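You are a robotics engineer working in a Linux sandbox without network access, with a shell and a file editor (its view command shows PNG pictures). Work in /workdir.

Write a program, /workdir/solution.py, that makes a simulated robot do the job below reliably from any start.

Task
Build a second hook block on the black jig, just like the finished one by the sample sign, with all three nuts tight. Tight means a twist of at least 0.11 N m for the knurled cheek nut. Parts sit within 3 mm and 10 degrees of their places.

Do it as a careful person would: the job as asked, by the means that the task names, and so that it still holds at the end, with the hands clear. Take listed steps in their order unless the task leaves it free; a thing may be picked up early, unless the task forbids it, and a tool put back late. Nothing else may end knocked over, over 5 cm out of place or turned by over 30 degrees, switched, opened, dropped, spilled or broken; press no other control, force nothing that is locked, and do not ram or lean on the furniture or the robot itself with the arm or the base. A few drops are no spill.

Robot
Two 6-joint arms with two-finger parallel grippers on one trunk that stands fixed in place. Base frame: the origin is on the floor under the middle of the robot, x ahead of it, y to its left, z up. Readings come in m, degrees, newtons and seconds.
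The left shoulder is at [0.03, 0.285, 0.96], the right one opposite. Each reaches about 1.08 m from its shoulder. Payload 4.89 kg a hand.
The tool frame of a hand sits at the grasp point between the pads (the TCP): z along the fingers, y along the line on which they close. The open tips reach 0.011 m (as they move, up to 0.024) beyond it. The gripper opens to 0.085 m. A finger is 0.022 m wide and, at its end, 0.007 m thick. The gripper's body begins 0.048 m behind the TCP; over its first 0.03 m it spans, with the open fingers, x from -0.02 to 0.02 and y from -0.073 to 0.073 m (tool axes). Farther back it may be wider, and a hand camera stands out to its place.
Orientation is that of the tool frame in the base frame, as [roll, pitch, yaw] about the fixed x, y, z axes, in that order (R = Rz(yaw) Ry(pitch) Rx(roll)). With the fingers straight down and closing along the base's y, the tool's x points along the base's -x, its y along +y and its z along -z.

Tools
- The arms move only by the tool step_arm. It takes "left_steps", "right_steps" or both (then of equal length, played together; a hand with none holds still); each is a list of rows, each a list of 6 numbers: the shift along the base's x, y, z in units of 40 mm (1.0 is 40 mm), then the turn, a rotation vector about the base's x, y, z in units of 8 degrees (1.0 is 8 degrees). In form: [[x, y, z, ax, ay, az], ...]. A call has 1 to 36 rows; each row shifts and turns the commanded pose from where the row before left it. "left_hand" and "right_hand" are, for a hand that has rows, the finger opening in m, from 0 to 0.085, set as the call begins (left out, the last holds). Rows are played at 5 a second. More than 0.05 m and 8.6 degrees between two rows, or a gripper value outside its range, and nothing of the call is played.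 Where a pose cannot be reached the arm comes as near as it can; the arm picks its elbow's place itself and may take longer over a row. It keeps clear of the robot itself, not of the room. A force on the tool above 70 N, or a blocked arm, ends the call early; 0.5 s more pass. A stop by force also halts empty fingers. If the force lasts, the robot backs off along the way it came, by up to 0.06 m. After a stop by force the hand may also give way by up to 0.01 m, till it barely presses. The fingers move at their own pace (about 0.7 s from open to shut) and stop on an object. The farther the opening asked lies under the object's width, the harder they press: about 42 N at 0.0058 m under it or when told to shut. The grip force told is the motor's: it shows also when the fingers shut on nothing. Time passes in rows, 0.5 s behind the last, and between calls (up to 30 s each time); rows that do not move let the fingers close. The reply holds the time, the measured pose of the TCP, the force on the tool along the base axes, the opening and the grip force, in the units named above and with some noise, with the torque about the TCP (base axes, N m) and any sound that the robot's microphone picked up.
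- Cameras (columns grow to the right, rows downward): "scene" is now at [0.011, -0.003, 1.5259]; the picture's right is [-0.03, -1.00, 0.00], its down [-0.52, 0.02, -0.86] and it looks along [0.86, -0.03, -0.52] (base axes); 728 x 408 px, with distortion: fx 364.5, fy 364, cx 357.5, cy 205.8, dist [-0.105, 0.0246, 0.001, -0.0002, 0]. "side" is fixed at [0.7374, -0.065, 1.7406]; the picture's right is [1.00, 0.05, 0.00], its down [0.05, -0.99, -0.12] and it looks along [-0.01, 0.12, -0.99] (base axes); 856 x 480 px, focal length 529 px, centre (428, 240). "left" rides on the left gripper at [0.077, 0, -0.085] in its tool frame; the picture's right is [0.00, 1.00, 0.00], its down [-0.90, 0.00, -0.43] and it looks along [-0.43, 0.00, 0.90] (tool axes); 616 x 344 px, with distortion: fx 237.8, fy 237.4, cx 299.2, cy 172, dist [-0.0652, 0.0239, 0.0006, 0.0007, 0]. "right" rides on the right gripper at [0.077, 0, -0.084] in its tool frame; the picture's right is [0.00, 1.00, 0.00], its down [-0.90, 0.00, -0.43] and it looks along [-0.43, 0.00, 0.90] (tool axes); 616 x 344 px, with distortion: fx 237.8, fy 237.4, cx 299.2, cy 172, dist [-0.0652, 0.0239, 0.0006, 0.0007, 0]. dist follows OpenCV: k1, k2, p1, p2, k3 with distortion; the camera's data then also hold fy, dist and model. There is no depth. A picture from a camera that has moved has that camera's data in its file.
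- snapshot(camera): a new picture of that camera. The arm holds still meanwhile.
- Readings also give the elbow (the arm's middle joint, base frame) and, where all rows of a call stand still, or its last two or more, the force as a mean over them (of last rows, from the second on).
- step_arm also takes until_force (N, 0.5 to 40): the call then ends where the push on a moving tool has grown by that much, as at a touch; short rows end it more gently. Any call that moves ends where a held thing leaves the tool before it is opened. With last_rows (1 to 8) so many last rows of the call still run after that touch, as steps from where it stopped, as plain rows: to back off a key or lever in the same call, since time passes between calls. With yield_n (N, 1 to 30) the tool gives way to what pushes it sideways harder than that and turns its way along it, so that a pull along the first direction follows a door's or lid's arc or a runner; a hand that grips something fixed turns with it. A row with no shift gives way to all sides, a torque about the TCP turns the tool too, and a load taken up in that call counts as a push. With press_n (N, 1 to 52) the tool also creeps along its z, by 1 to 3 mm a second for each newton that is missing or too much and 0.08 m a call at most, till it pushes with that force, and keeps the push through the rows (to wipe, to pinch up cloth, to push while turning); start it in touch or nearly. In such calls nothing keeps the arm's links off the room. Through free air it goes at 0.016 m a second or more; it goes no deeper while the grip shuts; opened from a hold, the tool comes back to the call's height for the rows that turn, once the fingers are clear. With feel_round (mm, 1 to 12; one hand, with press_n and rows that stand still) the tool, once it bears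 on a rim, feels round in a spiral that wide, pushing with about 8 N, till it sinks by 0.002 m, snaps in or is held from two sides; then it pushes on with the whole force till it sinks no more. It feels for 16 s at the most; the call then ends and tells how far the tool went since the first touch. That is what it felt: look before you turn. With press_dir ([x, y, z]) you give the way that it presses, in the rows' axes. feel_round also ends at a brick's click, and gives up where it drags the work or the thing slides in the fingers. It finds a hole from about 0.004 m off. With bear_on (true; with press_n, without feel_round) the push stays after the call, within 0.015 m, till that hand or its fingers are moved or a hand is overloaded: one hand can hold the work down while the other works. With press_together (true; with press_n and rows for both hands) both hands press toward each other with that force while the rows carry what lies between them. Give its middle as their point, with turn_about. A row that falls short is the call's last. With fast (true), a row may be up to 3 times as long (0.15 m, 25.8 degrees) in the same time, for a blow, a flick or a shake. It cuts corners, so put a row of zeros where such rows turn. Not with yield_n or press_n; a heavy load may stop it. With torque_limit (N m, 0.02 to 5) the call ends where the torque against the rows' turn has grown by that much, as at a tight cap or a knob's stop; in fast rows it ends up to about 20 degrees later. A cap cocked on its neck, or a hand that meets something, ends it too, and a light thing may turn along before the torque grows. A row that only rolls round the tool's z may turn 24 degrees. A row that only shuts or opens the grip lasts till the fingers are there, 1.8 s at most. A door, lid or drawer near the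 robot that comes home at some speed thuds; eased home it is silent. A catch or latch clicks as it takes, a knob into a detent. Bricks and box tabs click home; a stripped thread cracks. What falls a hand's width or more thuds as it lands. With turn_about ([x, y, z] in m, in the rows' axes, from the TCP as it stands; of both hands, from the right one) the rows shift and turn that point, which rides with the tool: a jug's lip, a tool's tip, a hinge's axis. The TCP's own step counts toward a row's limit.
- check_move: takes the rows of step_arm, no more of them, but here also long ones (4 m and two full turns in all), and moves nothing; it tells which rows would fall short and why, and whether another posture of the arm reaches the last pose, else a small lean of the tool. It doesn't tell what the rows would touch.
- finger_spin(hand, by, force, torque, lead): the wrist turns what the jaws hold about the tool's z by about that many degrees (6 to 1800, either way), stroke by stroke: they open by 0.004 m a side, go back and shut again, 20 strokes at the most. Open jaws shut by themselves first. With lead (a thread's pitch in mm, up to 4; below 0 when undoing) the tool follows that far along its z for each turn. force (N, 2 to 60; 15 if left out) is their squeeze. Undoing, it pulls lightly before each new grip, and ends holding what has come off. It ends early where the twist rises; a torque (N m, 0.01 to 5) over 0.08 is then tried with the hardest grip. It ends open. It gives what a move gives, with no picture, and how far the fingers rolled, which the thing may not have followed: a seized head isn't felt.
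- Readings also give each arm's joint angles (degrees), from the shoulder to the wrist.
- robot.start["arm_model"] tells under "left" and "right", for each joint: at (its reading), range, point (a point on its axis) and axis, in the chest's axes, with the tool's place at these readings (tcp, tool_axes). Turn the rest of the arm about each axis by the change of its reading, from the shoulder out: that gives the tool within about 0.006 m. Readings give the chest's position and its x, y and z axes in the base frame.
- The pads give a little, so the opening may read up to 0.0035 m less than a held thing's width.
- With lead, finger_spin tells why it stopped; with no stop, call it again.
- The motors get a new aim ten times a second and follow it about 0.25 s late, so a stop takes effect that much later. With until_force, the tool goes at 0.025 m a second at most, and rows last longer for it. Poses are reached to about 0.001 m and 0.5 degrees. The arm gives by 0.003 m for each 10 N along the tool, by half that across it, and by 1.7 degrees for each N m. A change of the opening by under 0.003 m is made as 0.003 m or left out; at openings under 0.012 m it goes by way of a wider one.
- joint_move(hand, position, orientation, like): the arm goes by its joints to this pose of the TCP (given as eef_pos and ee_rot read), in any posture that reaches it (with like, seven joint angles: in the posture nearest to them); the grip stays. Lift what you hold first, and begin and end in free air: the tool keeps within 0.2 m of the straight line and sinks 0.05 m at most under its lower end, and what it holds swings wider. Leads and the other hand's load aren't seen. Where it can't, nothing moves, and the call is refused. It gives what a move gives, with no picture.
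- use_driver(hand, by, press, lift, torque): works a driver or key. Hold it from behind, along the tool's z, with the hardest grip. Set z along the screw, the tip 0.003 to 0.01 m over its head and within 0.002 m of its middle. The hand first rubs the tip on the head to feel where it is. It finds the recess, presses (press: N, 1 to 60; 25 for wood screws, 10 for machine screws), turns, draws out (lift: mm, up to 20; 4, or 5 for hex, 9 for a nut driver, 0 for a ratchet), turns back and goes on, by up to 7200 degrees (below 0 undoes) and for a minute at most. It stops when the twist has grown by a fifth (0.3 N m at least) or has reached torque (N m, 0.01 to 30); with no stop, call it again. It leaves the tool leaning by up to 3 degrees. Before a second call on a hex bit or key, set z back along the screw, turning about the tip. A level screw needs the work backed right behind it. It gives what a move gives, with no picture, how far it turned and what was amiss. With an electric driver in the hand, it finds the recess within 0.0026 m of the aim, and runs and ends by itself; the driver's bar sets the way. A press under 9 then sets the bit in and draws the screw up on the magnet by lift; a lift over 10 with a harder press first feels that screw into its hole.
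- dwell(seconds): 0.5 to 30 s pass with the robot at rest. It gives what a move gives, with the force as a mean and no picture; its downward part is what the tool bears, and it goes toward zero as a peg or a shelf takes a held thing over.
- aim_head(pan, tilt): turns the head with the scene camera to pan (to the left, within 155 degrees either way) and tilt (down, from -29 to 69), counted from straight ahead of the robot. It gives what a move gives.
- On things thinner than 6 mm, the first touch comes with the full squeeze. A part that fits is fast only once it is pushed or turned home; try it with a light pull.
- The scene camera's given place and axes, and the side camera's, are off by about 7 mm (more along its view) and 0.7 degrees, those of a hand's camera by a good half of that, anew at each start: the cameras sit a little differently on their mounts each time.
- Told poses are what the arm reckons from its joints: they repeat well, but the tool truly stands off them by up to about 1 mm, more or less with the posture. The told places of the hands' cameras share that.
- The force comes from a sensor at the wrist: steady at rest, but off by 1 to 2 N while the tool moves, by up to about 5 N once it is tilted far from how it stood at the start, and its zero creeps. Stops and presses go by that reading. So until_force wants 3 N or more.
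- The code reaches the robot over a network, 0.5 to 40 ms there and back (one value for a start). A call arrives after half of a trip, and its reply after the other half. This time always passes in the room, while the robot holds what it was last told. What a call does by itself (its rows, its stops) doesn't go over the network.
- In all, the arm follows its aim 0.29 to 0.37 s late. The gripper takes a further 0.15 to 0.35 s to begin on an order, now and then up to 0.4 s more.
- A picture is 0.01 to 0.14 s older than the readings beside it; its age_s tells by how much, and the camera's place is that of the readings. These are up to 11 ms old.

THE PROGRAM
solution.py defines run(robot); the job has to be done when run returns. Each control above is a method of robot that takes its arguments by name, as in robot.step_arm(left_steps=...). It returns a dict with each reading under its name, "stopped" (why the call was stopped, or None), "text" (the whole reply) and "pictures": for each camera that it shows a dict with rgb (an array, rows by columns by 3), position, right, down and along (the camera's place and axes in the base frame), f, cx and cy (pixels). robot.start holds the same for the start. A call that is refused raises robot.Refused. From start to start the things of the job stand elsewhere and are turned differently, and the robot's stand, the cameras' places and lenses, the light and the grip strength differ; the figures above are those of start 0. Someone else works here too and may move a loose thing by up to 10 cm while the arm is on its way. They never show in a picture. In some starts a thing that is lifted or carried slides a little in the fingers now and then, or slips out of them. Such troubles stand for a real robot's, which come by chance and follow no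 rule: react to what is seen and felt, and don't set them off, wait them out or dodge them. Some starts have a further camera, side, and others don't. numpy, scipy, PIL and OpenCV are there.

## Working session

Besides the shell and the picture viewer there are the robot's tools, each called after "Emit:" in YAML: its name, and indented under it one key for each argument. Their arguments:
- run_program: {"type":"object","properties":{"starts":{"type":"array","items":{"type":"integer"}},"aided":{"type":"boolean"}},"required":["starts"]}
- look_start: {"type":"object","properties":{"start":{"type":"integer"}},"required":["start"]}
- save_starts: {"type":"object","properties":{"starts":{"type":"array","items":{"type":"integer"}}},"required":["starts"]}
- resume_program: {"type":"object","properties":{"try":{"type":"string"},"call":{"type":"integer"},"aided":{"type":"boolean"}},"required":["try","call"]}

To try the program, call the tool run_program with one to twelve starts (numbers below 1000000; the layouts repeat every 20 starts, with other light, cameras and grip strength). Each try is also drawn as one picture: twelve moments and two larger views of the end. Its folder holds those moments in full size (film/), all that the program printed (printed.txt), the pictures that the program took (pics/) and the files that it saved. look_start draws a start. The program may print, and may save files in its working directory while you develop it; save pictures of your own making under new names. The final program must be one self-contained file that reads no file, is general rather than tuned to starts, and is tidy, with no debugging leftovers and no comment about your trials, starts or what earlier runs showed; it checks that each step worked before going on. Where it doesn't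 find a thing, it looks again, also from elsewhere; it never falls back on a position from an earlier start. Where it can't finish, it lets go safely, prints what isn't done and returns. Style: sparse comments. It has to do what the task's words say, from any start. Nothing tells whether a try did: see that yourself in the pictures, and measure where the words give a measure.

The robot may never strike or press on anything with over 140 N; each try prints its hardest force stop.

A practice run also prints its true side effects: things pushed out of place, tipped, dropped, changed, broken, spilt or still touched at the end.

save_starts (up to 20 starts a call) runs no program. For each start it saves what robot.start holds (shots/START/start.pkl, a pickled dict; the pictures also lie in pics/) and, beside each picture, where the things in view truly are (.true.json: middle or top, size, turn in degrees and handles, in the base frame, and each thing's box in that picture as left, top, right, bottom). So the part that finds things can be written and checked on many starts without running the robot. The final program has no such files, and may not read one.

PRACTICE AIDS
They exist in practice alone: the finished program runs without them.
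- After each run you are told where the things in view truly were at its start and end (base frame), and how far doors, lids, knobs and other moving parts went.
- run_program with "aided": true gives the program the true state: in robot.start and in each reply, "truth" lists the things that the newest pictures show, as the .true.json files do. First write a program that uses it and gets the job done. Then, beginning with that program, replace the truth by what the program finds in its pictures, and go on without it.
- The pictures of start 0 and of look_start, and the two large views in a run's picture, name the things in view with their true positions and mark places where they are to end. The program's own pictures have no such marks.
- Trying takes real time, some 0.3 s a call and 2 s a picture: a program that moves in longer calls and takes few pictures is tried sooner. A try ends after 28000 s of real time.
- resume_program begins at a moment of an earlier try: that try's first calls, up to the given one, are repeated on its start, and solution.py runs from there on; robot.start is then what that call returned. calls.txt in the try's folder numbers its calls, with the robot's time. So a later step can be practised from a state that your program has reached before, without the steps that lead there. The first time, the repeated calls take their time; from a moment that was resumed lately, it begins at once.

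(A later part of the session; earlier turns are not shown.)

```bash
cd /workdir; diff dev/old/final_a.py solution.py | grep '^>' | cut -c3- | awk 'NR<=400' | head -330; echo ------; grep -n "#" solution.py | grep -v -- "-----" | cut -c1-170; grep -n -i -E "dbg|truth|open\(|SPIN|_tb|import " solution.py; python3 -m pyflakes solution.py 2>&1 | head
```

```text
         Seat("hook end nut", NUT, HOOK_PIN, STACK + PLATE),
         Seat("middle nut", NUT, MIDDLE_PIN, STACK + PLATE)]
        """Plays rows; tells whether a touch or twist that the options ask for ended them."""
            if stopped and "until_force" not in options and "torque grew" not in stopped:
    def orbit(self, angle, radius, stride=23.0, **options):
        count = int(abs(angle) / (stride if abs(self.lean) < 2 else min(stride, 8))) + 1
        return self.play(rows + [STILL] * 2, **options)
# A flat nut, taken by the fingers' low corners at the first lean, comes to stand on its rim at the second.
CORNERED_NUT, TURNOVER = NUT._replace(handle=-7, grip=-2), (-44, 32)
    """Where the TCP is with the fingers round a wheel whose handle and grip count from its middle, in tool axes."""
    return pose[:3] - tool_axes(yaw, lean) @ (kind.handle, 0, finger_reach(kind.width) + kind.grip)
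def best_turnover(arms, spots, blocks, lift):
    """The arm, yaw and spot with which a nut is turned over best, or None."""
    return cheapest((cradling_cost(arm, CORNERED_NUT, [(spot[:3] + 7 * UP, lean) for lean in TURNOVER], yaw,
                                   blocks, lift), arm, yaw, spot)
                    for arm, yaw, spot in product(arms, range(0, 360, 15), spots))


CAUGHT = 2.5  # a nut that its thread has caught begins higher than this
SNUG, TIGHT, FIRM = 0.07, 0.11, 0.16  # a nut's twist in N m: it bears on the cheek; it is tight; it is aimed at
WEAK_GRIP, STRONG_GRIP = 21, 32  # in N
        self.centre, self.radius = centre, overhang(self.lean)
        self.yaws, self.idle = np.linspace(self.last, self.first, 3), []
    def round_it(self, yaw):
        return gripping(NUT, np.r_[self.centre, 0], yaw, self.lean) + 1.2 * UP

    def tare(self):
        """Reads the wrist's torque in free air along the stroke."""
        for yaw in self.yaws:
            self.arm.move(self.on_top(yaw) + 13 * UP, yaw, self.lean, stride=20, opening=12)
            self.idle.append(self.arm.twist(self.centre, 5))

        return self.arm.twist(self.centre, 3) - idle if twist > TIGHT else twist
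    def enclose(self):
        """Brings the open fingers down round the nut, at the start of the stroke."""
        arm, tcp = self.arm, self.round_it(self.first)
        arm.move(tcp + 20 * UP, self.first, self.lean, opening=NUT.width + 8)
        arm.move(tcp, self.first, self.lean, stride=4, until_force=5)
        arm.home_in(tcp, self.first, self.lean)

    def grip(self):
        self.arm.jaws(NUT.width - 8)
        if not self.arm.holds(NUT):
            raise Trouble("the nut is not between the fingers")
        return float(self.arm.reading("grip_force"))
        """Runs the nut down between the fingers till they slip on it; gives their squeeze."""
        arm, felt, squeeze = self.arm, [0.0], 0.0
        self.enclose()
            arm.orbit(self.first - arm.yaw, self.radius)
            arm.home_in(self.round_it(self.first), self.first, self.lean)
            squeeze = max(squeeze, self.grip())
                arm.orbit(-step, self.radius)
        return squeeze

    def clamp(self):
        """Turns the nut on a little while the finger tips beside it press the cheek down."""
        arm = self.arm
        way = -UP - 0.2 * heading(bearing(self.centre - arm.foot))  # a pressing hand gives outward
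        way = (way / np.linalg.norm(way)).tolist()
        self.enclose()
        arm.sink(5, 3, 1)
        self.grip()
        with suppress(Slipped):
            arm.orbit(-35, self.radius, press_n=40, press_dir=way)
            arm.play([STILL] * 5, press_n=15, press_dir=way)
        with suppress(Slipped):
            arm.jaws(NUT.width + 8)
        arm.lift_off(self.on_top(self.first)[2] + 3)

    def prove(self):
        """Tries the nut in a plain grip with as much twist as that allows; gives the twist if it stands it, else 0."""
        arm = self.arm
        self.enclose()
        for _ in range(2):
            twist = float(np.clip(self.grip() / 200, TIGHT, 0.13))
            stood = arm.orbit(-18, self.radius, 3, torque_limit=twist)
            arm.jaws(NUT.width + 8)
            if stood:
                return twist
        return 0.0
    def reach_nut(self, seat):
        """Chooses the hand for a nut and looks at the jig from over it."""
        return Tightening(stroke, self.seat_pose(seat)[:3])

    def turn_over(self, arm, yaw, spot):
        """Stands the nut at spot on its rim, and with a new grip lays it on its other face."""
        self.known.append(spot[:2])
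        flat = np.r_[spot[:2], arm.bench + NUT_HEIGHT / 2]
        upright = np.r_[spot[:2], arm.bench + NUT.width / 2]
        self.move_wheel(CORNERED_NUT, Grasp(arm, yaw, TURNOVER[0]), flat, upright, TURNOVER[1], 20)
        upright += 2.5 * heading(yaw)
        self.move_wheel(NUT._replace(grip=-4), Grasp(arm, yaw, -25), upright, upright, 25, 10)

    def take_off(self, seat, work):
        """Lifts a nut that lies upside down, and so misses the thread, off its pin and turns it over."""
        arm, blocks = work.arm, self.blocks()
        way = best_turnover(self.rig.arms, self.handy_spots(40, blocks)[:8], blocks, self.safe_height - self.bench)
        if not way:
            raise Trouble("there is no room to turn a nut over")
        spot = np.r_[way[2][:3], arm.swing(way[2]) + 180]
        work.enclose()
        work.grip()
        self.done.remove(seat)
        self.hold = Hold(arm, NUT, np.r_[work.centre, arm.yaw], work.lean)
        self.hold.origin, self.offered = spot, None
        arm.move(arm.tcp + 16 * UP, stride=4)
        self.set_down(spot)
        self.turn_over(*way)

    def tighten(self, seat):
        """Runs a nut down its thread and turns it as far as the hand can."""
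        work = self.reach_nut(seat)
        work.tare()
        gap = work.touch()
        if gap < -3:
            self.done.remove(seat)
            raise Trouble(f"the {seat.name} is not on its pin")
        if gap < CAUGHT and seat.name not in self.twists:
            self.take_off(seat, work)
            raise Trouble(f"the {seat.name} did not catch the thread")
        self.twists[seat.name] = 0.0
        squeeze = work.spin(gap)
        if work.touch() > SEATED:
            raise Trouble(f"the {seat.name} has not gone down")
        # A weak grip slips too early, and at the hook's end the cheek gives under the nut.
        for _ in range(4 if squeeze < WEAK_GRIP else 2 if seat is NUT_SEATS[0] else int(squeeze < STRONG_GRIP)):
            work.clamp()
        self.rise(work.arm)
    def prove(self, seat):
        twist = self.reach_nut(seat).prove()
        self.rise(self.active)
        return twist

    def secure_nuts(self):
        """Tightening one nut can slacken another, so this goes round again till all three stand their twist."""
        slack = NUT_SEATS
        for _ in range(5):
            for seat in slack:
                self.insist(self.complete, seat)
            self.twists = {seat.name: self.insist(self.prove, seat) for seat in NUT_SEATS}
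            slack = [seat for seat in NUT_SEATS if not self.twists[seat.name]]
            if not slack:
                return
        raise Trouble("a nut does not stand its twist")

        for seat in SEATS:
            if seat is NUT_SEATS[0]:
        self.secure_nuts()
    left += [f"{seat.name} not tight" for seat in job.done if seat.kind is NUT and not job.twists.get(seat.name)]
        proofs = [f"{nut} stands {twist:.2f} N m" for nut, twist in job.twists.items()]
        print("The hook block is built:", ", ".join(proofs))
------
60:# A row of lines is an edge point, its direction (the solid lies to its left) and the depth
61:# of the wall under it. A row of drums is an upright cylinder: x, y, radius, foot, top.
66:JIG_HEIGHT = 16.0  # from the bench to the back cheek's face, where the jig's pose is taken
68:BOWL = 36.0  # from the hook's eye to the middle of its bowl
137:# width: where the fingers take it. grip: the finger tips' height over its underside.
138:# blocks: the room it takes (middle along its axis, half length, half width, radius added, height).
139:# face: points of its own colour. tint: bounds on log(red / green) and log(blue / green) there.
140:# handle: the grip's place along its axis.
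160:# How a round part may lie after a fall: its shape about its middle, its axis' tilt, its middle's height.
169:# The build: what goes where along the jig, and at which height over the back cheek.
538:        self.bench = None  # the bench's height as this arm sees or feels it
539:        self.sightings = None  # views of the bare jig, and its pose in each
702:FINGER_PLAY = 7.0  # a side, while the fingers go down round a part
704:# A flat nut, taken by the fingers' low corners at the first lean, comes to stand on its rim at the second.
841:CARRYING = 18.0  # a row's length with a part in the fingers
842:SEATED = 1.5  # a nut no higher than this over its seat may already bear on the cheek
843:CAUGHT = 2.5  # a nut that its thread has caught begins higher than this
844:SNUG, TIGHT, FIRM = 0.07, 0.11, 0.16  # a nut's twist in N m: it bears on the cheek; it is tight; it is aimed at
845:WEAK_GRIP, STRONG_GRIP = 21, 32  # in N
958:        way = -UP - 0.2 * heading(bearing(self.centre - arm.foot))  # a pressing hand gives outward
1312:        # A sheave's rim or a raised part can be taken with a finger standing on something flat.
1325:        # The jaws centre the part across them; along them the view from above is the better one.
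1351:        # The rest may have been shifted, so it gets only every other turn.
1452:        # A nut stops on the thread's start; a part well down its pin slides the rest by itself.
1489:        # A part that has fallen onto something goes first, as it may be in the way.
1593:        # A weak grip slips too early, and at the hook's end the cheek gives under the nut.
1651:                with suppress(Trouble):  # the hook is judged at the end
5:from collections import namedtuple
6:from contextlib import suppress
7:from itertools import product
9:import cv2
10:import numpy as np
11:from scipy.optimize import least_squares
12:from scipy.spatial.transform import Rotation
933:    def spin(self, gap):
1590:        squeeze = work.spin(gap)
python3.13: No module named pyflakes
```

```bash
cd /workdir; cp solution.py dev/old/final_b.py; md5sum solution.py
```

```text
bced03cf5697575345a871f29a0120cd  solution.py
```

Emit:
run_program:
  starts: [301,303,304,306,307,309,311,313,314,316,317,318]

```text
start 301: the program ran to its end; ended at 2207 s after 1262 calls; force stops 0; side effects: none; picture: runs/049_start301/film.png
truly, at the start (base frame, m): small cream sheave middle [0.802, 0.266, 0.772], turned 156.0 degrees; large teal sheave middle [0.942, 0.249, 0.772], turned -145.0 degrees; hook spacer middle [0.764, 0.067, 0.764], turned 101.0 degrees; red hook middle [0.768, 0.201, 0.764], turned 91.0 degrees; hook spacer middle [0.882, 0.147, 0.764], turned -32.0 degrees; front cheek middle [0.848, 0.024, 0.77], turned -82.0 degrees; knurled cheek nut middle [0.778, -0.071, 0.765], turned -93.0 degrees; knurled cheek nut middle [0.864, -0.112, 0.765], turned 128.0 degrees; knurled cheek nut middle [0.816, -0.309, 0.765], turned -43.0 degrees
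truly, at the end (base frame, m): small cream sheave middle [0.929, 0.031, 0.788], turned 126.0 degrees; large teal sheave middle [0.93, -0.014, 0.788], turned -174.0 degrees; hook spacer middle [0.93, -0.068, 0.78], turned 86.0 degrees; red hook middle [0.931, -0.09, 0.788], turned -88.0 degrees; hook spacer middle [0.93, -0.069, 0.796], turned 7.0 degrees; front cheek middle [0.93, -0.017, 0.801], turned -90.0 degrees; knurled cheek nut middle [0.93, -0.069, 0.807], turned 153.0 degrees; knurled cheek nut middle [0.929, 0.031, 0.808], turned 138.0 degrees; knurled cheek nut middle [0.93, -0.015, 0.808], turned -44.0 degrees
truly, parts that move: zero button slides from 0 (shut) to 3 (open) mm: -0 at the start, -0 to -0 on the way, -0 at the end; tachometer spindle turns from 0 (shut) to 360 (open) degrees: -0 at the start, -0 to -0 on the way, -0 at the end; tachometer pointer turns from 0 (shut) to 270 (open) degrees: 0 at the start, 0 to 0 on the way, 0 at the end; kitchen scale tare button slides from 0 (shut) to 2 (open) mm: -0 at the start, -0 to -0 on the way, -0 at the end; electric motor reversing lever turns from 0 (shut) to 28 (open) degrees: 0 at the start, 0 to 0 on the way, 0 at the end; smooth black clockwork motor winding square turns from 0 (shut) to -360 (open) degrees: 0 at the start, 0 to 0 on the way, 0 at the end; smooth black clockwork motor drive shaft turns from 0 (shut) to 360 (open) degrees: 0 at the start, 0 to 0 on the way, 0 at the end
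Trying again: a part slipped from the fingers
Trying again: a part slipped from the fingers
Trying again: the nut has been moved
The hook block is built: hook end nut stands 0.13 N m, wide end nut stands 0.13 N m, middle nut stands 0.13 N m

start 303: the program ran to its end; ended at 1663 s after 950 calls; force stops 0; side effects: none; picture: runs/049_start303/film.png
truly, at the start (base frame, m): small cream sheave middle [0.872, -0.021, 0.772], turned -159.0 degrees; large teal sheave middle [0.944, 0.036, 0.772], turned -136.0 degrees; hook spacer middle [0.849, 0.1, 0.764], turned 176.0 degrees; red hook middle [0.752, 0.084, 0.764], turned 22.0 degrees; hook spacer middle [0.862, 0.043, 0.764], turned -72.0 degrees; front cheek middle [0.755, -0.008, 0.77], turned -130.0 degrees; knurled cheek nut middle [0.532, -0.144, 0.765], turned 141.0 degrees; knurled cheek nut middle [0.569, -0.199, 0.765], turned 138.0 degrees; knurled cheek nut middle [0.447, -0.259, 0.765], turned 124.0 degrees; kitchen scale tare button middle [0.597, -0.441, 0.779], slid to -0.0 (shut 0.0, open 0.002); kitchen scale middle [0.697, -0.463, 0.769], turned -135.0 degrees; sample sign middle [0.615, -0.339, 0.773], turned -135.0 degrees; broken mainspring middle [0.709, -0.325, 0.764], turned -135.0 degrees; finished hook block middle [0.563, -0.293, 0.779], turned -135.0 degrees; zero button middle [0.817, -0.315, 0.783], slid to -0.0 (shut 0.0, open 0.003); hand tachometer middle [0.834, -0.304, 0.772], turned 33.0 degrees
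truly, at the end (base frame, m): small cream sheave middle [0.788, -0.103, 0.788], turned -160.0 degrees; large teal sheave middle [0.755, -0.136, 0.788], turned -105.0 degrees; hook spacer middle [0.717, -0.174, 0.78], turned 146.0 degrees; red hook middle [0.703, -0.189, 0.788], turned -132.0 degrees; hook spacer middle [0.717, -0.174, 0.796], turned -13.0 degrees; front cheek middle [0.754, -0.137, 0.801], turned -135.0 degrees; knurled cheek nut middle [0.717, -0.174, 0.807], turned 2.0 degrees; knurled cheek nut middle [0.755, -0.136, 0.808], turned 154.0 degrees; knurled cheek nut middle [0.788, -0.104, 0.808], turned 137.0 degrees; kitchen scale tare button middle [0.597, -0.441, 0.779], slid to -0.0 (shut 0.0, open 0.002); finished hook block middle [0.563, -0.293, 0.779], turned -135.0 degrees; sample sign middle [0.615, -0.339, 0.773], turned -135.0 degrees; kitchen scale middle [0.697, -0.463, 0.769], turned -135.0 degrees; broken mainspring middle [0.709, -0.325, 0.764], turned -135.0 degrees
truly, parts that move: kitchen scale tare button slides from 0 (shut) to 2 (open) mm: -0 at the start, -0 to -0 on the way, -0 at the end; zero button slides from 0 (shut) to 3 (open) mm: -0 at the start, -0 to -0 on the way, -0 at the end; tachometer spindle turns from 0 (shut) to 360 (open) degrees: -0 at the start, -0 to -0 on the way, -0 at the end; tachometer pointer turns from 0 (shut) to 270 (open) degrees: 0 at the start, 0 to 0 on the way, 0 at the end
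Trying again: the hook end nut does not go onto its pin
Trying again: the nut has been moved
The hook block is built: hook end nut stands 0.12 N m, wide end nut stands 0.12 N m, middle nut stands 0.12 N m

start 304: the program ran to its end; ended at 1636 s after 1017 calls; force stops 0; side effects: none; picture: runs/049_start304/film.png
truly, at the start (base frame, m): small cream sheave middle [0.646, 0.134, 0.772], turned -58.0 degrees; large teal sheave middle [0.811, 0.083, 0.772], turned 150.0 degrees; hook spacer middle [0.769, 0.009, 0.764], turned 123.0 degrees; red hook middle [0.841, 0.189, 0.764], turned -101.0 degrees; hook spacer middle [0.866, 0.132, 0.764], turned 5.0 degrees; front cheek middle [0.63, 0.028, 0.77], turned -134.0 degrees; knurled cheek nut middle [0.542, -0.06, 0.765], turned -112.0 degrees; knurled cheek nut middle [0.437, -0.082, 0.765], turned 133.0 degrees; knurled cheek nut middle [0.393, -0.208, 0.765], turned -141.0 degrees; finished hook block middle [0.492, -0.222, 0.779], turned -135.0 degrees; sample sign middle [0.544, -0.269, 0.773], turned -135.0 degrees; kitchen scale tare button middle [0.526, -0.371, 0.779], slid to -0.0 (shut 0.0, open 0.002); broken mainspring middle [0.639, -0.254, 0.764], turned -135.0 degrees; kitchen scale middle [0.626, -0.392, 0.769], turned -135.0 degrees; zero button middle [0.746, -0.244, 0.783], slid to -0.0 (shut 0.0, open 0.003); cheek rest middle [0.627, 0.025, 0.764], turned -134.0 degrees
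truly, at the end (base frame, m): small cream sheave middle [0.716, -0.033, 0.788], turned -44.0 degrees; large teal sheave middle [0.683, -0.066, 0.788], turned -179.0 degrees; hook spacer middle [0.645, -0.105, 0.78], turned 122.0 degrees; red hook middle [0.631, -0.12, 0.788], turned -135.0 degrees; hook spacer middle [0.645, -0.105, 0.796], turned 56.0 degrees; front cheek middle [0.682, -0.068, 0.801], turned -135.0 degrees; knurled cheek nut middle [0.716, -0.033, 0.807], turned 92.0 degrees; knurled cheek nut middle [0.683, -0.066, 0.807], turned -52.0 degrees; knurled cheek nut middle [0.646, -0.105, 0.807], turned 8.0 degrees; kitchen scale tare button middle [0.526, -0.371, 0.779], slid to -0.0 (shut 0.0, open 0.002); sample sign middle [0.544, -0.269, 0.773], turned -135.0 degrees; finished hook block middle [0.492, -0.222, 0.779], turned -135.0 degrees; kitchen scale middle [0.626, -0.392, 0.769], turned -135.0 degrees; broken mainspring middle [0.639, -0.254, 0.764], turned -135.0 degrees; zero button middle [0.746, -0.244, 0.783], slid to -0.0 (shut 0.0, open 0.003); hand tachometer middle [0.763, -0.233, 0.772], turned 33.0 degrees
truly, parts that move: kitchen scale tare button slides from 0 (shut) to 2 (open) mm: -0 at the start, -0 to -0 on the way, -0 at the end; zero button slides from 0 (shut) to 3 (open) mm: -0 at the start, -0 to -0 on the way, -0 at the end; tachometer pointer turns from 0 (shut) to 270 (open) degrees: 0 at the start, 0 to 0 on the way, 0 at the end; tachometer spindle turns from 0 (shut) to 360 (open) degrees: -0 at the start, -0 to -0 on the way, -0 at the end
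Trying again: the nut is not where it was seen
The hook block is built: hook end nut stands 0.12 N m, wide end nut stands 0.12 N m, middle nut stands 0.11 N m

start 306: the program ran to its end; ended at 1415 s after 771 calls; force stops 0; side effects: none; picture: runs/049_start306/film.png
truly, at the start (base frame, m): small cream sheave middle [0.877, 0.018, 0.772], turned -78.0 degrees; large teal sheave middle [0.901, 0.103, 0.772], turned -102.0 degrees; hook spacer middle [0.633, -0.228, 0.764], turned -106.0 degrees; red hook middle [0.775, 0.104, 0.764], turned 60.0 degrees; hook spacer middle [0.853, 0.149, 0.764], turned 142.0 degrees; front cheek middle [0.66, 0.017, 0.77], turned -124.0 degrees; knurled cheek nut middle [0.628, -0.101, 0.765], turned -114.0 degrees; knurled cheek nut middle [0.531, -0.16, 0.765], turned -141.0 degrees; knurled cheek nut middle [0.459, -0.146, 0.765], turned 5.0 degrees; finished hook block middle [0.528, -0.257, 0.779], turned -135.0 degrees; sample sign middle [0.58, -0.304, 0.773], turned -135.0 degrees; broken mainspring middle [0.674, -0.29, 0.764], turned -135.0 degrees; kitchen scale tare button middle [0.561, -0.406, 0.779], slid to -0.0 (shut 0.0, open 0.002); zero button middle [0.782, -0.28, 0.783], slid to -0.0 (shut 0.0, open 0.003); kitchen scale middle [0.661, -0.428, 0.769], turned -135.0 degrees; pinned back cheek middle [0.717, -0.103, 0.793], turned -135.0 degrees
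truly, at the end (base frame, m): small cream sheave middle [0.75, -0.069, 0.788], turned -61.0 degrees; large teal sheave middle [0.718, -0.102, 0.788], turned -87.0 degrees; hook spacer middle [0.681, -0.14, 0.78], turned -106.0 degrees; red hook middle [0.666, -0.155, 0.788], turned -134.0 degrees; hook spacer middle [0.681, -0.14, 0.796], turned -171.0 degrees; front cheek middle [0.717, -0.103, 0.801], turned -134.0 degrees; knurled cheek nut middle [0.751, -0.069, 0.808], turned -112.0 degrees; knurled cheek nut middle [0.719, -0.102, 0.808], turned -125.0 degrees; knurled cheek nut middle [0.681, -0.14, 0.807], turned -136.0 degrees; kitchen scale tare button middle [0.561, -0.406, 0.779], slid to -0.0 (shut 0.0, open 0.002); finished hook block middle [0.528, -0.257, 0.779], turned -135.0 degrees; sample sign middle [0.58, -0.304, 0.773], turned -135.0 degrees; kitchen scale middle [0.661, -0.428, 0.769], turned -135.0 degrees; broken mainspring middle [0.674, -0.29, 0.764], turned -135.0 degrees; zero button middle [0.782, -0.28, 0.783], slid to -0.0 (shut 0.0, open 0.003)
truly, parts that move: kitchen scale tare button slides from 0 (shut) to 2 (open) mm: -0 at the start, -0 to -0 on the way, -0 at the end; zero button slides from 0 (shut) to 3 (open) mm: -0 at the start, -0 to -0 on the way, -0 at the end; tachometer spindle turns from 0 (shut) to 360 (open) degrees: -0 at the start, -0 to -0 on the way, -0 at the end; tachometer pointer turns from 0 (shut) to 270 (open) degrees: 0 at the start, 0 to 0 on the way, 0 at the end
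The hook block is built: hook end nut stands 0.13 N m, wide end nut stands 0.13 N m, middle nut stands 0.13 N m

start 307: the program ran to its end; ended at 1532 s after 880 calls; force stops 0; side effects: none; picture: runs/049_start307/film.png
truly, at the start (base frame, m): small cream sheave middle [0.87, 0.385, 0.772], turned 70.0 degrees; large teal sheave middle [0.847, 0.224, 0.772], turned 28.0 degrees; hook spacer middle [0.883, 0.325, 0.764], turned -146.0 degrees; red hook middle [0.734, 0.299, 0.764], turned 140.0 degrees; hook spacer middle [0.828, 0.308, 0.764], turned -156.0 degrees; front cheek middle [0.638, 0.234, 0.77], turned -131.0 degrees; knurled cheek nut middle [0.638, 0.152, 0.765], turned -165.0 degrees; knurled cheek nut middle [0.589, 0.078, 0.765], turned -81.0 degrees; knurled cheek nut middle [0.408, -0.031, 0.765], turned 170.0 degrees; finished hook block middle [0.528, -0.045, 0.779], turned -135.0 degrees; sample sign middle [0.58, -0.092, 0.773], turned -135.0 degrees; kitchen scale tare button middle [0.561, -0.194, 0.779], slid to -0.0 (shut 0.0, open 0.002); cheek rest middle [0.635, 0.231, 0.764], turned -131.0 degrees; broken mainspring middle [0.674, -0.077, 0.764], turned -135.0 degrees; kitchen scale middle [0.661, -0.216, 0.769], turned -135.0 degrees; pinned back cheek middle [0.717, 0.109, 0.793], turned -135.0 degrees
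truly, at the end (base frame, m): small cream sheave middle [0.751, 0.144, 0.788], turned 70.0 degrees; large teal sheave middle [0.719, 0.111, 0.788], turned 46.0 degrees; hook spacer middle [0.681, 0.072, 0.796], turned -105.0 degrees; red hook middle [0.666, 0.057, 0.788], turned -134.0 degrees; hook spacer middle [0.681, 0.072, 0.78], turned -154.0 degrees; front cheek middle [0.717, 0.109, 0.801], turned -134.0 degrees; knurled cheek nut middle [0.751, 0.144, 0.808], turned -160.0 degrees; knurled cheek nut middle [0.681, 0.072, 0.807], turned 153.0 degrees; knurled cheek nut middle [0.719, 0.111, 0.808], turned -179.0 degrees; kitchen scale tare button middle [0.561, -0.194, 0.779], slid to -0.0 (shut 0.0, open 0.002); cheek rest middle [0.635, 0.231, 0.764], turned -131.0 degrees; kitchen scale middle [0.661, -0.216, 0.769], turned -135.0 degrees; sample sign middle [0.58, -0.092, 0.773], turned -135.0 degrees; finished hook block middle [0.528, -0.045, 0.779], turned -135.0 degrees
truly, parts that move: kitchen scale tare button slides from 0 (shut) to 2 (open) mm: -0 at the start, -0 to -0 on the way, -0 at the end; zero button slides from 0 (shut) to 3 (open) mm: -0 at the start, -0 to -0 on the way, -0 at the end; tachometer spindle turns from 0 (shut) to 360 (open) degrees: -0 at the start, -0 to -0 on the way, -0 at the end; tachometer pointer turns from 0 (shut) to 270 (open) degrees: 0 at the start, 0 to 0 on the way, 0 at the end; electric motor reversing lever turns from 0 (shut) to 28 (open) degrees: 0 at the start, 0 to 0 on the way, 0 at the end; smooth black clockwork motor winding square turns from 0 (shut) to -360 (open) degrees: 0 at the start, 0 to 0 on the way, 0 at the end
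Trying again: a part slipped from the fingers
Trying again: a part slipped from the fingers
The hook block is built: hook end nut stands 0.13 N m, wide end nut stands 0.13 N m, middle nut stands 0.13 N m

start 309: the program ran to its end; ended at 1553 s after 822 calls; force stops 0; side effects: none; picture: runs/049_start309/film.png
truly, at the start (base frame, m): small cream sheave middle [0.481, 0.115, 0.772], turned -92.0 degrees; large teal sheave middle [0.725, 0.175, 0.772], turned 72.0 degrees; hook spacer middle [0.867, 0.314, 0.764], turned -134.0 degrees; red hook middle [0.705, 0.258, 0.764], turned 64.0 degrees; hook spacer middle [0.587, 0.191, 0.764], turned -25.0 degrees; front cheek middle [0.587, 0.108, 0.77], turned -144.0 degrees; knurled cheek nut middle [0.463, -0.012, 0.765], turned 66.0 degrees; knurled cheek nut middle [0.424, 0.05, 0.765], turned 87.0 degrees; knurled cheek nut middle [0.327, -0.06, 0.765], turned 125.0 degrees; finished hook block middle [0.457, -0.116, 0.779], turned -135.0 degrees; sample sign middle [0.509, -0.163, 0.773], turned -135.0 degrees; broken mainspring middle [0.603, -0.148, 0.764], turned -135.0 degrees; zero button middle [0.711, -0.138, 0.783], slid to -0.0 (shut 0.0, open 0.003); pinned back cheek middle [0.646, 0.038, 0.793], turned -135.0 degrees; iron assembly jig middle [0.646, 0.038, 0.769], turned -135.0 degrees; kitchen scale tare button middle [0.491, -0.264, 0.779], slid to -0.0 (shut 0.0, open 0.002)
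truly, at the end (base frame, m): small cream sheave middle [0.68, 0.071, 0.788], turned -78.0 degrees; large teal sheave middle [0.648, 0.039, 0.788], turned 147.0 degrees; hook spacer middle [0.609, 0.002, 0.78], turned -133.0 degrees; red hook middle [0.594, -0.013, 0.788], turned -135.0 degrees; hook spacer middle [0.609, 0.002, 0.796], turned 18.0 degrees; front cheek middle [0.646, 0.038, 0.801], turned -136.0 degrees; knurled cheek nut middle [0.68, 0.071, 0.808], turned 65.0 degrees; knurled cheek nut middle [0.609, 0.001, 0.807], turned -71.0 degrees; knurled cheek nut middle [0.647, 0.039, 0.808], turned 128.0 degrees; kitchen scale tare button middle [0.491, -0.264, 0.779], slid to -0.0 (shut 0.0, open 0.002); kitchen scale middle [0.59, -0.286, 0.769], turned -135.0 degrees; sample sign middle [0.509, -0.163, 0.773], turned -135.0 degrees; finished hook block middle [0.457, -0.116, 0.779], turned -135.0 degrees; broken mainspring middle [0.603, -0.148, 0.764], turned -135.0 degrees; cheek rest middle [0.584, 0.105, 0.764], turned -144.0 degrees; zero button middle [0.711, -0.138, 0.783], slid to -0.0 (shut 0.0, open 0.003)
truly, parts that move: zero button slides from 0 (shut) to 3 (open) mm: -0 at the start, -0 to -0 on the way, -0 at the end; kitchen scale tare button slides from 0 (shut) to 2 (open) mm: -0 at the start, -0 to -0 on the way, -0 at the end; tachometer spindle turns from 0 (shut) to 360 (open) degrees: -0 at the start, -0 to -0 on the way, -0 at the end; tachometer pointer turns from 0 (shut) to 270 (open) degrees: 0 at the start, 0 to 0 on the way, 0 at the end; smooth black clockwork motor winding square turns from 0 (shut) to -360 (open) degrees: 0 at the start, 0 to 0 on the way, 0 at the end; electric motor reversing lever turns from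 0 (shut) to 28 (open) degrees: 0 at the start, 0 to 0 on the way, 0 at the end
Trying again: a part slipped from the fingers
Trying again: a part slipped from the fingers
Trying again: the spacer has slid in the fingers
The hook block is built: hook end nut stands 0.13 N m, wide end nut stands 0.13 N m, middle nut stands 0.13 N m

start 311: the program ran to its end; ended at 1349 s after 739 calls; force stops 0; side effects: none; picture: runs/049_start311/film.png
truly, at the start (base frame, m): small cream sheave middle [0.636, 0.174, 0.772], turned 120.0 degrees; large teal sheave middle [0.781, 0.098, 0.772], turned 2.0 degrees; hook spacer middle [0.601, 0.04, 0.764], turned 40.0 degrees; red hook middle [0.746, 0.253, 0.764], turned -15.0 degrees; hook spacer middle [0.895, 0.23, 0.764], turned 80.0 degrees; front cheek middle [0.688, 0.135, 0.77], turned -130.0 degrees; knurled cheek nut middle [0.571, 0.076, 0.765], turned 142.0 degrees; knurled cheek nut middle [0.492, -0.009, 0.765], turned 48.0 degrees; knurled cheek nut middle [0.529, 0.097, 0.765], turned 137.0 degrees; finished hook block middle [0.492, -0.151, 0.779], turned -135.0 degrees; sample sign middle [0.545, -0.198, 0.773], turned -135.0 degrees; broken mainspring middle [0.639, -0.183, 0.764], turned -135.0 degrees; pinned back cheek middle [0.682, 0.003, 0.793], turned -135.0 degrees; iron assembly jig middle [0.682, 0.003, 0.769], turned -135.0 degrees; kitchen scale tare button middle [0.526, -0.3, 0.779], slid to -0.0 (shut 0.0, open 0.002); zero button middle [0.746, -0.173, 0.783], slid to -0.0 (shut 0.0, open 0.003)
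truly, at the end (base frame, m): small cream sheave middle [0.716, 0.038, 0.788], turned 121.0 degrees; large teal sheave middle [0.684, 0.005, 0.788], turned 32.0 degrees; hook spacer middle [0.646, -0.033, 0.78], turned 40.0 degrees; red hook middle [0.631, -0.048, 0.788], turned -135.0 degrees; hook spacer middle [0.646, -0.034, 0.796], turned 126.0 degrees; front cheek middle [0.682, 0.004, 0.801], turned -134.0 degrees; knurled cheek nut middle [0.716, 0.038, 0.807], turned 13.0 degrees; knurled cheek nut middle [0.646, -0.033, 0.807], turned 158.0 degrees; knurled cheek nut middle [0.684, 0.005, 0.807], turned 6.0 degrees; kitchen scale tare button middle [0.526, -0.3, 0.779], slid to -0.0 (shut 0.0, open 0.002); kitchen scale middle [0.626, -0.322, 0.769], turned -135.0 degrees; sample sign middle [0.545, -0.198, 0.773], turned -135.0 degrees; finished hook block middle [0.492, -0.151, 0.779], turned -135.0 degrees; broken mainspring middle [0.639, -0.183, 0.764], turned -135.0 degrees; cheek rest middle [0.685, 0.132, 0.764], turned -130.0 degrees; zero button middle [0.746, -0.173, 0.783], slid to -0.0 (shut 0.0, open 0.003)
truly, parts that move: kitchen scale tare button slides from 0 (shut) to 2 (open) mm: -0 at the start, -0 to -0 on the way, -0 at the end; zero button slides from 0 (shut) to 3 (open) mm: -0 at the start, -0 to -0 on the way, -0 at the end; tachometer spindle turns from 0 (shut) to 360 (open) degrees: -0 at the start, -0 to -0 on the way, -0 at the end; tachometer pointer turns from 0 (shut) to 270 (open) degrees: 0 at the start, 0 to 0 on the way, 0 at the end; smooth black clockwork motor winding square turns from 0 (shut) to -360 (open) degrees: 0 at the start, 0 to 0 on the way, 0 at the end; smooth black motor brake lever turns from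 0 (shut) to -22 (open) degrees: 0 at the start, 0 to 0 on the way, 0 at the end; electric motor reversing lever turns from 0 (shut) to 28 (open) degrees: 0 at the start, 0 to 0 on the way, 0 at the end
The hook block is built: hook end nut stands 0.13 N m, wide end nut stands 0.13 N m, middle nut stands 0.13 N m

start 313: the program ran to its end; ended at 1449 s after 819 calls; force stops 0; side effects: none; picture: runs/049_start313/film.png
truly, at the start (base frame, m): small cream sheave middle [0.853, 0.217, 0.772], turned -10.0 degrees; large teal sheave middle [0.807, 0.295, 0.772], turned -26.0 degrees; hook spacer middle [0.715, 0.191, 0.764], turned -117.0 degrees; red hook middle [0.67, 0.4, 0.764], turned -44.0 degrees; hook spacer middle [0.755, 0.159, 0.764], turned 13.0 degrees; front cheek middle [0.743, 0.048, 0.77], turned -93.0 degrees; knurled cheek nut middle [0.684, 0.118, 0.765], turned -36.0 degrees; knurled cheek nut middle [0.751, -0.05, 0.765], turned 12.0 degrees; knurled cheek nut middle [0.689, -0.175, 0.765], turned 96.0 degrees; finished hook block middle [0.805, -0.159, 0.779], turned -90.0 degrees; cheek rest middle [0.743, 0.044, 0.764], turned -93.0 degrees
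truly, at the end (base frame, m): small cream sheave middle [0.83, 0.131, 0.788], turned -40.0 degrees; large teal sheave middle [0.83, 0.085, 0.788], turned -86.0 degrees; hook spacer middle [0.831, 0.031, 0.78], turned -116.0 degrees; red hook middle [0.832, 0.01, 0.788], turned -88.0 degrees; hook spacer middle [0.831, 0.032, 0.796], turned -60.0 degrees; front cheek middle [0.83, 0.083, 0.801], turned -89.0 degrees; knurled cheek nut middle [0.831, 0.031, 0.807], turned 169.0 degrees; knurled cheek nut middle [0.829, 0.131, 0.808], turned 15.0 degrees; knurled cheek nut middle [0.83, 0.085, 0.808], turned 113.0 degrees
truly, parts that move: zero button slides from 0 (shut) to 3 (open) mm: -0 at the start, -0 to -0 on the way, -0 at the end; tachometer spindle turns from 0 (shut) to 360 (open) degrees: -0 at the start, -0 to -0 on the way, -0 at the end; tachometer pointer turns from 0 (shut) to 270 (open) degrees: 0 at the start, 0 to 0 on the way, 0 at the end; kitchen scale tare button slides from 0 (shut) to 2 (open) mm: -0 at the start, -0 to -0 on the way, -0 at the end; smooth black clockwork motor winding square turns from 0 (shut) to -360 (open) degrees: 0 at the start, 0 to 0 on the way, 0 at the end; electric motor reversing lever turns from 0 (shut) to 28 (open) degrees: 0 at the start, 0 to 0 on the way, 0 at the end
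The hook block is built: hook end nut stands 0.13 N m, wide end nut stands 0.13 N m, middle nut stands 0.13 N m

start 314: the program ran to its end; ended at 1318 s after 773 calls; force stops 0; side effects: none; picture: runs/049_start314/film.png
truly, at the start (base frame, m): small cream sheave middle [0.706, 0.159, 0.772], turned -155.0 degrees; large teal sheave middle [0.914, 0.155, 0.772], turned 170.0 degrees; hook spacer middle [0.807, 0.238, 0.764], turned -132.0 degrees; red hook middle [0.871, 0.08, 0.764], turned 143.0 degrees; hook spacer middle [0.802, 0.063, 0.764], turned 1.0 degrees; front cheek middle [0.612, 0.003, 0.77], turned -131.0 degrees; knurled cheek nut middle [0.499, -0.018, 0.765], turned -140.0 degrees; knurled cheek nut middle [0.551, 0.018, 0.765], turned 177.0 degrees; knurled cheek nut middle [0.477, -0.132, 0.765], turned -10.0 degrees; finished hook block middle [0.528, -0.187, 0.779], turned -135.0 degrees; sample sign middle [0.58, -0.233, 0.773], turned -135.0 degrees; broken mainspring middle [0.674, -0.219, 0.764], turned -135.0 degrees; kitchen scale tare button middle [0.561, -0.335, 0.779], slid to -0.0 (shut 0.0, open 0.002); cheek rest middle [0.609, 0.0, 0.764], turned -131.0 degrees; pinned back cheek middle [0.717, -0.033, 0.793], turned -135.0 degrees; iron assembly jig middle [0.717, -0.033, 0.769], turned -135.0 degrees
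truly, at the end (base frame, m): small cream sheave middle [0.751, 0.002, 0.788], turned -152.0 degrees; large teal sheave middle [0.719, -0.031, 0.788], turned -175.0 degrees; hook spacer middle [0.682, -0.069, 0.78], turned -115.0 degrees; red hook middle [0.667, -0.084, 0.788], turned -135.0 degrees; hook spacer middle [0.682, -0.069, 0.796], turned 60.0 degrees; front cheek middle [0.718, -0.032, 0.801], turned -134.0 degrees; knurled cheek nut middle [0.681, -0.069, 0.807], turned 94.0 degrees; knurled cheek nut middle [0.751, 0.003, 0.808], turned 178.0 degrees; knurled cheek nut middle [0.719, -0.03, 0.808], turned -8.0 degrees; kitchen scale tare button middle [0.561, -0.335, 0.779], slid to -0.0 (shut 0.0, open 0.002); sample sign middle [0.58, -0.233, 0.773], turned -135.0 degrees; finished hook block middle [0.528, -0.187, 0.779], turned -135.0 degrees; kitchen scale middle [0.661, -0.357, 0.769], turned -135.0 degrees; broken mainspring middle [0.674, -0.219, 0.764], turned -135.0 degrees
truly, parts that move: kitchen scale tare button slides from 0 (shut) to 2 (open) mm: -0 at the start, -0 to -0 on the way, -0 at the end; zero button slides from 0 (shut) to 3 (open) mm: -0 at the start, -0 to -0 on the way, -0 at the end; tachometer spindle turns from 0 (shut) to 360 (open) degrees: -0 at the start, -0 to -0 on the way, -0 at the end; tachometer pointer turns from 0 (shut) to 270 (open) degrees: 0 at the start, 0 to 0 on the way, 0 at the end
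The hook block is built: hook end nut stands 0.13 N m, wide end nut stands 0.13 N m, middle nut stands 0.13 N m

start 316: the program ran to its end; ended at 1745 s after 1027 calls; force stops 0; side effects: none; picture: runs/049_start316/film.png
truly, at the start (base frame, m): small cream sheave middle [0.88, 0.007, 0.772], turned 48.0 degrees; large teal sheave middle [0.95, 0.089, 0.772], turned -82.0 degrees; hook spacer middle [0.626, -0.044, 0.764], turned -3.0 degrees; red hook middle [0.828, 0.188, 0.764], turned 51.0 degrees; hook spacer middle [0.832, 0.1, 0.764], turned 176.0 degrees; front cheek middle [0.69, 0.03, 0.77], turned -119.0 degrees; knurled cheek nut middle [0.612, -0.1, 0.765], turned 54.0 degrees; knurled cheek nut middle [0.579, -0.07, 0.765], turned -146.0 degrees; knurled cheek nut middle [0.523, -0.132, 0.765], turned -35.0 degrees; finished hook block middle [0.563, -0.222, 0.779], turned -135.0 degrees; sample sign middle [0.615, -0.269, 0.773], turned -135.0 degrees; kitchen scale tare button middle [0.597, -0.371, 0.779], slid to -0.0 (shut 0.0, open 0.002); broken mainspring middle [0.709, -0.254, 0.764], turned -135.0 degrees; kitchen scale middle [0.697, -0.392, 0.769], turned -135.0 degrees; cheek rest middle [0.688, 0.026, 0.764], turned -119.0 degrees; pinned back cheek middle [0.752, -0.068, 0.793], turned -135.0 degrees
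truly, at the end (base frame, m): small cream sheave middle [0.786, -0.035, 0.788], turned 61.0 degrees; large teal sheave middle [0.753, -0.067, 0.788], turned -53.0 degrees; hook spacer middle [0.715, -0.105, 0.78], turned -3.0 degrees; red hook middle [0.7, -0.12, 0.788], turned -136.0 degrees; hook spacer middle [0.714, -0.105, 0.796], turned -143.0 degrees; front cheek middle [0.752, -0.069, 0.801], turned -136.0 degrees; knurled cheek nut middle [0.753, -0.067, 0.807], turned -126.0 degrees; knurled cheek nut middle [0.786, -0.035, 0.807], turned 54.0 degrees; knurled cheek nut middle [0.715, -0.105, 0.807], turned 122.0 degrees; kitchen scale tare button middle [0.597, -0.371, 0.779], slid to -0.0 (shut 0.0, open 0.002); finished hook block middle [0.563, -0.222, 0.779], turned -135.0 degrees; sample sign middle [0.615, -0.269, 0.773], turned -135.0 degrees; kitchen scale middle [0.697, -0.392, 0.769], turned -135.0 degrees; broken mainspring middle [0.709, -0.254, 0.764], turned -135.0 degrees
truly, parts that move: kitchen scale tare button slides from 0 (shut) to 2 (open) mm: -0 at the start, -0 to -0 on the way, -0 at the end; zero button slides from 0 (shut) to 3 (open) mm: -0 at the start, -0 to -0 on the way, -0 at the end; tachometer spindle turns from 0 (shut) to 360 (open) degrees: -0 at the start, -0 to -0 on the way, -0 at the end; tachometer pointer turns from 0 (shut) to 270 (open) degrees: 0 at the start, 0 to 0 on the way, 0 at the end; smooth black clockwork motor winding square turns from 0 (shut) to -360 (open) degrees: 0 at the start, 0 to 0 on the way, 0 at the end
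Trying again: the cream sheave is not where it was seen
The hook block is built: hook end nut stands 0.11 N m, wide end nut stands 0.11 N m, middle nut stands 0.11 N m

start 317: the program ran to its end; ended at 1462 s after 889 calls; force stops 0; side effects: none; picture: runs/049_start317/film.png
truly, at the start (base frame, m): small cream sheave middle [0.569, 0.021, 0.772], turned -21.0 degrees; large teal sheave middle [0.895, 0.315, 0.772], turned 110.0 degrees; hook spacer middle [0.713, 0.33, 0.764], turned 163.0 degrees; red hook middle [0.743, 0.216, 0.764], turned -98.0 degrees; hook spacer middle [0.765, 0.151, 0.764], turned -122.0 degrees; front cheek middle [0.6, 0.19, 0.77], turned -129.0 degrees; knurled cheek nut middle [0.53, 0.101, 0.765], turned -154.0 degrees; knurled cheek nut middle [0.504, 0.061, 0.765], turned -141.0 degrees; knurled cheek nut middle [0.428, 0.029, 0.765], turned -82.0 degrees; kitchen scale tare button middle [0.526, -0.229, 0.779], slid to -0.0 (shut 0.0, open 0.002); sample sign middle [0.544, -0.127, 0.773], turned -135.0 degrees; finished hook block middle [0.492, -0.081, 0.779], turned -135.0 degrees; kitchen scale middle [0.626, -0.251, 0.769], turned -135.0 degrees; broken mainspring middle [0.639, -0.113, 0.764], turned -135.0 degrees; zero button middle [0.746, -0.103, 0.783], slid to -0.0 (shut 0.0, open 0.003); hand tachometer middle [0.763, -0.092, 0.772], turned 33.0 degrees
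truly, at the end (base frame, m): small cream sheave middle [0.717, 0.107, 0.788], turned -21.0 degrees; large teal sheave middle [0.684, 0.075, 0.788], turned 110.0 degrees; hook spacer middle [0.645, 0.038, 0.78], turned 161.0 degrees; red hook middle [0.63, 0.023, 0.788], turned -136.0 degrees; hook spacer middle [0.645, 0.038, 0.796], turned -91.0 degrees; front cheek middle [0.682, 0.074, 0.801], turned -136.0 degrees; knurled cheek nut middle [0.716, 0.108, 0.808], turned -155.0 degrees; knurled cheek nut middle [0.645, 0.038, 0.807], turned 74.0 degrees; knurled cheek nut middle [0.684, 0.075, 0.808], turned -81.0 degrees; kitchen scale tare button middle [0.526, -0.229, 0.779], slid to -0.0 (shut 0.0, open 0.002); kitchen scale middle [0.626, -0.251, 0.769], turned -135.0 degrees; cheek rest middle [0.597, 0.188, 0.764], turned -129.0 degrees; sample sign middle [0.544, -0.127, 0.773], turned -135.0 degrees; finished hook block middle [0.492, -0.081, 0.779], turned -135.0 degrees; broken mainspring middle [0.639, -0.113, 0.764], turned -135.0 degrees
truly, parts that move: kitchen scale tare button slides from 0 (shut) to 2 (open) mm: -0 at the start, -0 to -0 on the way, -0 at the end; zero button slides from 0 (shut) to 3 (open) mm: -0 at the start, -0 to -0 on the way, -0 at the end; tachometer spindle turns from 0 (shut) to 360 (open) degrees: -0 at the start, -0 to -0 on the way, -0 at the end; tachometer pointer turns from 0 (shut) to 270 (open) degrees: 0 at the start, 0 to 0 on the way, 0 at the end; smooth black clockwork motor winding square turns from 0 (shut) to -360 (open) degrees: 0 at the start, 0 to 0 on the way, 0 at the end; outer terminal nut turns from 0 (shut) to 360 (open) degrees: -0 at the start, -0 to -0 on the way, -0 at the end; electric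 motor reversing lever turns from 0 (shut) to 28 (open) degrees: 0 at the start, 0 to 0 on the way, 0 at the end
The hook block is built: hook end nut stands 0.13 N m, wide end nut stands 0.13 N m, middle nut stands 0.13 N m

start 318: the program ran to its end; ended at 1393 s after 767 calls; force stops 0; side effects: none; picture: runs/049_start318/film.png
truly, at the start (base frame, m): small cream sheave middle [0.863, 0.02, 0.772], turned -155.0 degrees; large teal sheave middle [0.996, 0.045, 0.772], turned 122.0 degrees; hook spacer middle [0.923, 0.055, 0.764], turned -116.0 degrees; red hook middle [0.808, 0.085, 0.764], turned 111.0 degrees; hook spacer middle [0.874, -0.039, 0.764], turned -87.0 degrees; front cheek middle [0.711, -0.028, 0.77], turned -125.0 degrees; knurled cheek nut middle [0.638, -0.016, 0.765], turned -13.0 degrees; knurled cheek nut middle [0.58, -0.115, 0.765], turned -86.0 degrees; knurled cheek nut middle [0.573, -0.17, 0.765], turned -92.0 degrees; kitchen scale tare button middle [0.632, -0.406, 0.779], slid to -0.0 (shut 0.0, open 0.002); sample sign middle [0.651, -0.304, 0.773], turned -135.0 degrees; kitchen scale middle [0.732, -0.428, 0.769], turned -135.0 degrees; broken mainspring middle [0.745, -0.29, 0.764], turned -135.0 degrees; finished hook block middle [0.598, -0.257, 0.779], turned -135.0 degrees; zero button middle [0.852, -0.28, 0.783], slid to -0.0 (shut 0.0, open 0.003); hand tachometer middle [0.869, -0.269, 0.772], turned 33.0 degrees
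truly, at the end (base frame, m): small cream sheave middle [0.822, -0.069, 0.788], turned -169.0 degrees; large teal sheave middle [0.79, -0.101, 0.788], turned 152.0 degrees; hook spacer middle [0.752, -0.139, 0.796], turned -56.0 degrees; red hook middle [0.737, -0.155, 0.788], turned -134.0 degrees; hook spacer middle [0.752, -0.139, 0.78], turned -104.0 degrees; front cheek middle [0.788, -0.102, 0.801], turned -134.0 degrees; knurled cheek nut middle [0.79, -0.101, 0.808], turned -12.0 degrees; knurled cheek nut middle [0.752, -0.14, 0.807], turned 106.0 degrees; knurled cheek nut middle [0.822, -0.068, 0.808], turned -91.0 degrees; kitchen scale tare button middle [0.632, -0.406, 0.779], slid to -0.0 (shut 0.0, open 0.002); finished hook block middle [0.598, -0.257, 0.779], turned -135.0 degrees; sample sign middle [0.651, -0.304, 0.773], turned -135.0 degrees; kitchen scale middle [0.732, -0.428, 0.769], turned -135.0 degrees; broken mainspring middle [0.745, -0.29, 0.764], turned -135.0 degrees
truly, parts that move: kitchen scale tare button slides from 0 (shut) to 2 (open) mm: -0 at the start, -0 to -0 on the way, -0 at the end; zero button slides from 0 (shut) to 3 (open) mm: -0 at the start, -0 to -0 on the way, -0 at the end; tachometer spindle turns from 0 (shut) to 360 (open) degrees: -0 at the start, -0 to -0 on the way, -0 at the end; tachometer pointer turns from 0 (shut) to 270 (open) degrees: 0 at the start, 0 to 0 on the way, 0 at the end; smooth black clockwork motor winding square turns from 0 (shut) to -360 (open) degrees: 0 at the start, 0 to 0 on the way, 0 at the end
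The hook block is built: hook end nut stands 0.13 N m, wide end nut stands 0.13 N m, middle nut stands 0.13 N m
```

```bash
cd /workdir; md5sum solution.py dev/old/final_b.py; ls runs/049_start301 runs/049_start301/film; head -3 runs/049_start301/calls.txt | cut -c1-300; for d in runs/049_*; do echo "$d $(grep -c 'slipped' $d/printed.txt) $(grep -c 'slid in' $d/printed.txt) $(grep -c 'Trying' $d/printed.txt) thud:$(grep -c -i 'thud' $d/calls.txt) crack:$(grep -c -i 'crack' $d/calls.txt)"; done
python3 - <<'E'
from PIL import Image
import glob
ims=[Image.open(f) for f in sorted(glob.glob('/workdir/runs/049_*/film.png'))]
print(ims[0].size)
E
```

```text
bced03cf5697575345a871f29a0120cd  solution.py
bced03cf5697575345a871f29a0120cd  dev/old/final_b.py
runs/049_start301:
calls.txt
film
film.png
pics
printed.txt
solution.py

runs/049_start301/film:
00_0s.png
01_70s.png
02_147s.png
03_234s.png
04_369s.png
05_568s.png
06_778s.png
07_1010s.png
08_1248s.png
09_1533s.png
10_1887s.png
11_2207s.png
1 2.1 s step_arm
2 4.7 s step_arm
3 4.7 s snapshot
runs/049_start301 2 0 3 thud:0 crack:0
runs/049_start303 0 0 2 thud:0 crack:0
runs/049_start304 0 0 1 thud:0 crack:0
runs/049_start306 0 0 0 thud:0 crack:0
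runs/049_start307 2 0 2 thud:0 crack:0
runs/049_start309 2 1 3 thud:0 crack:0
runs/049_start311 0 0 0 thud:0 crack:0
runs/049_start313 0 0 0 thud:0 crack:0
runs/049_start314 0 0 0 thud:0 crack:0
runs/049_start316 0 0 1 thud:0 crack:0
runs/049_start317 0 0 0 thud:0 crack:0
runs/049_start318 0 0 0 thud:0 crack:0
(1280, 1000)
```

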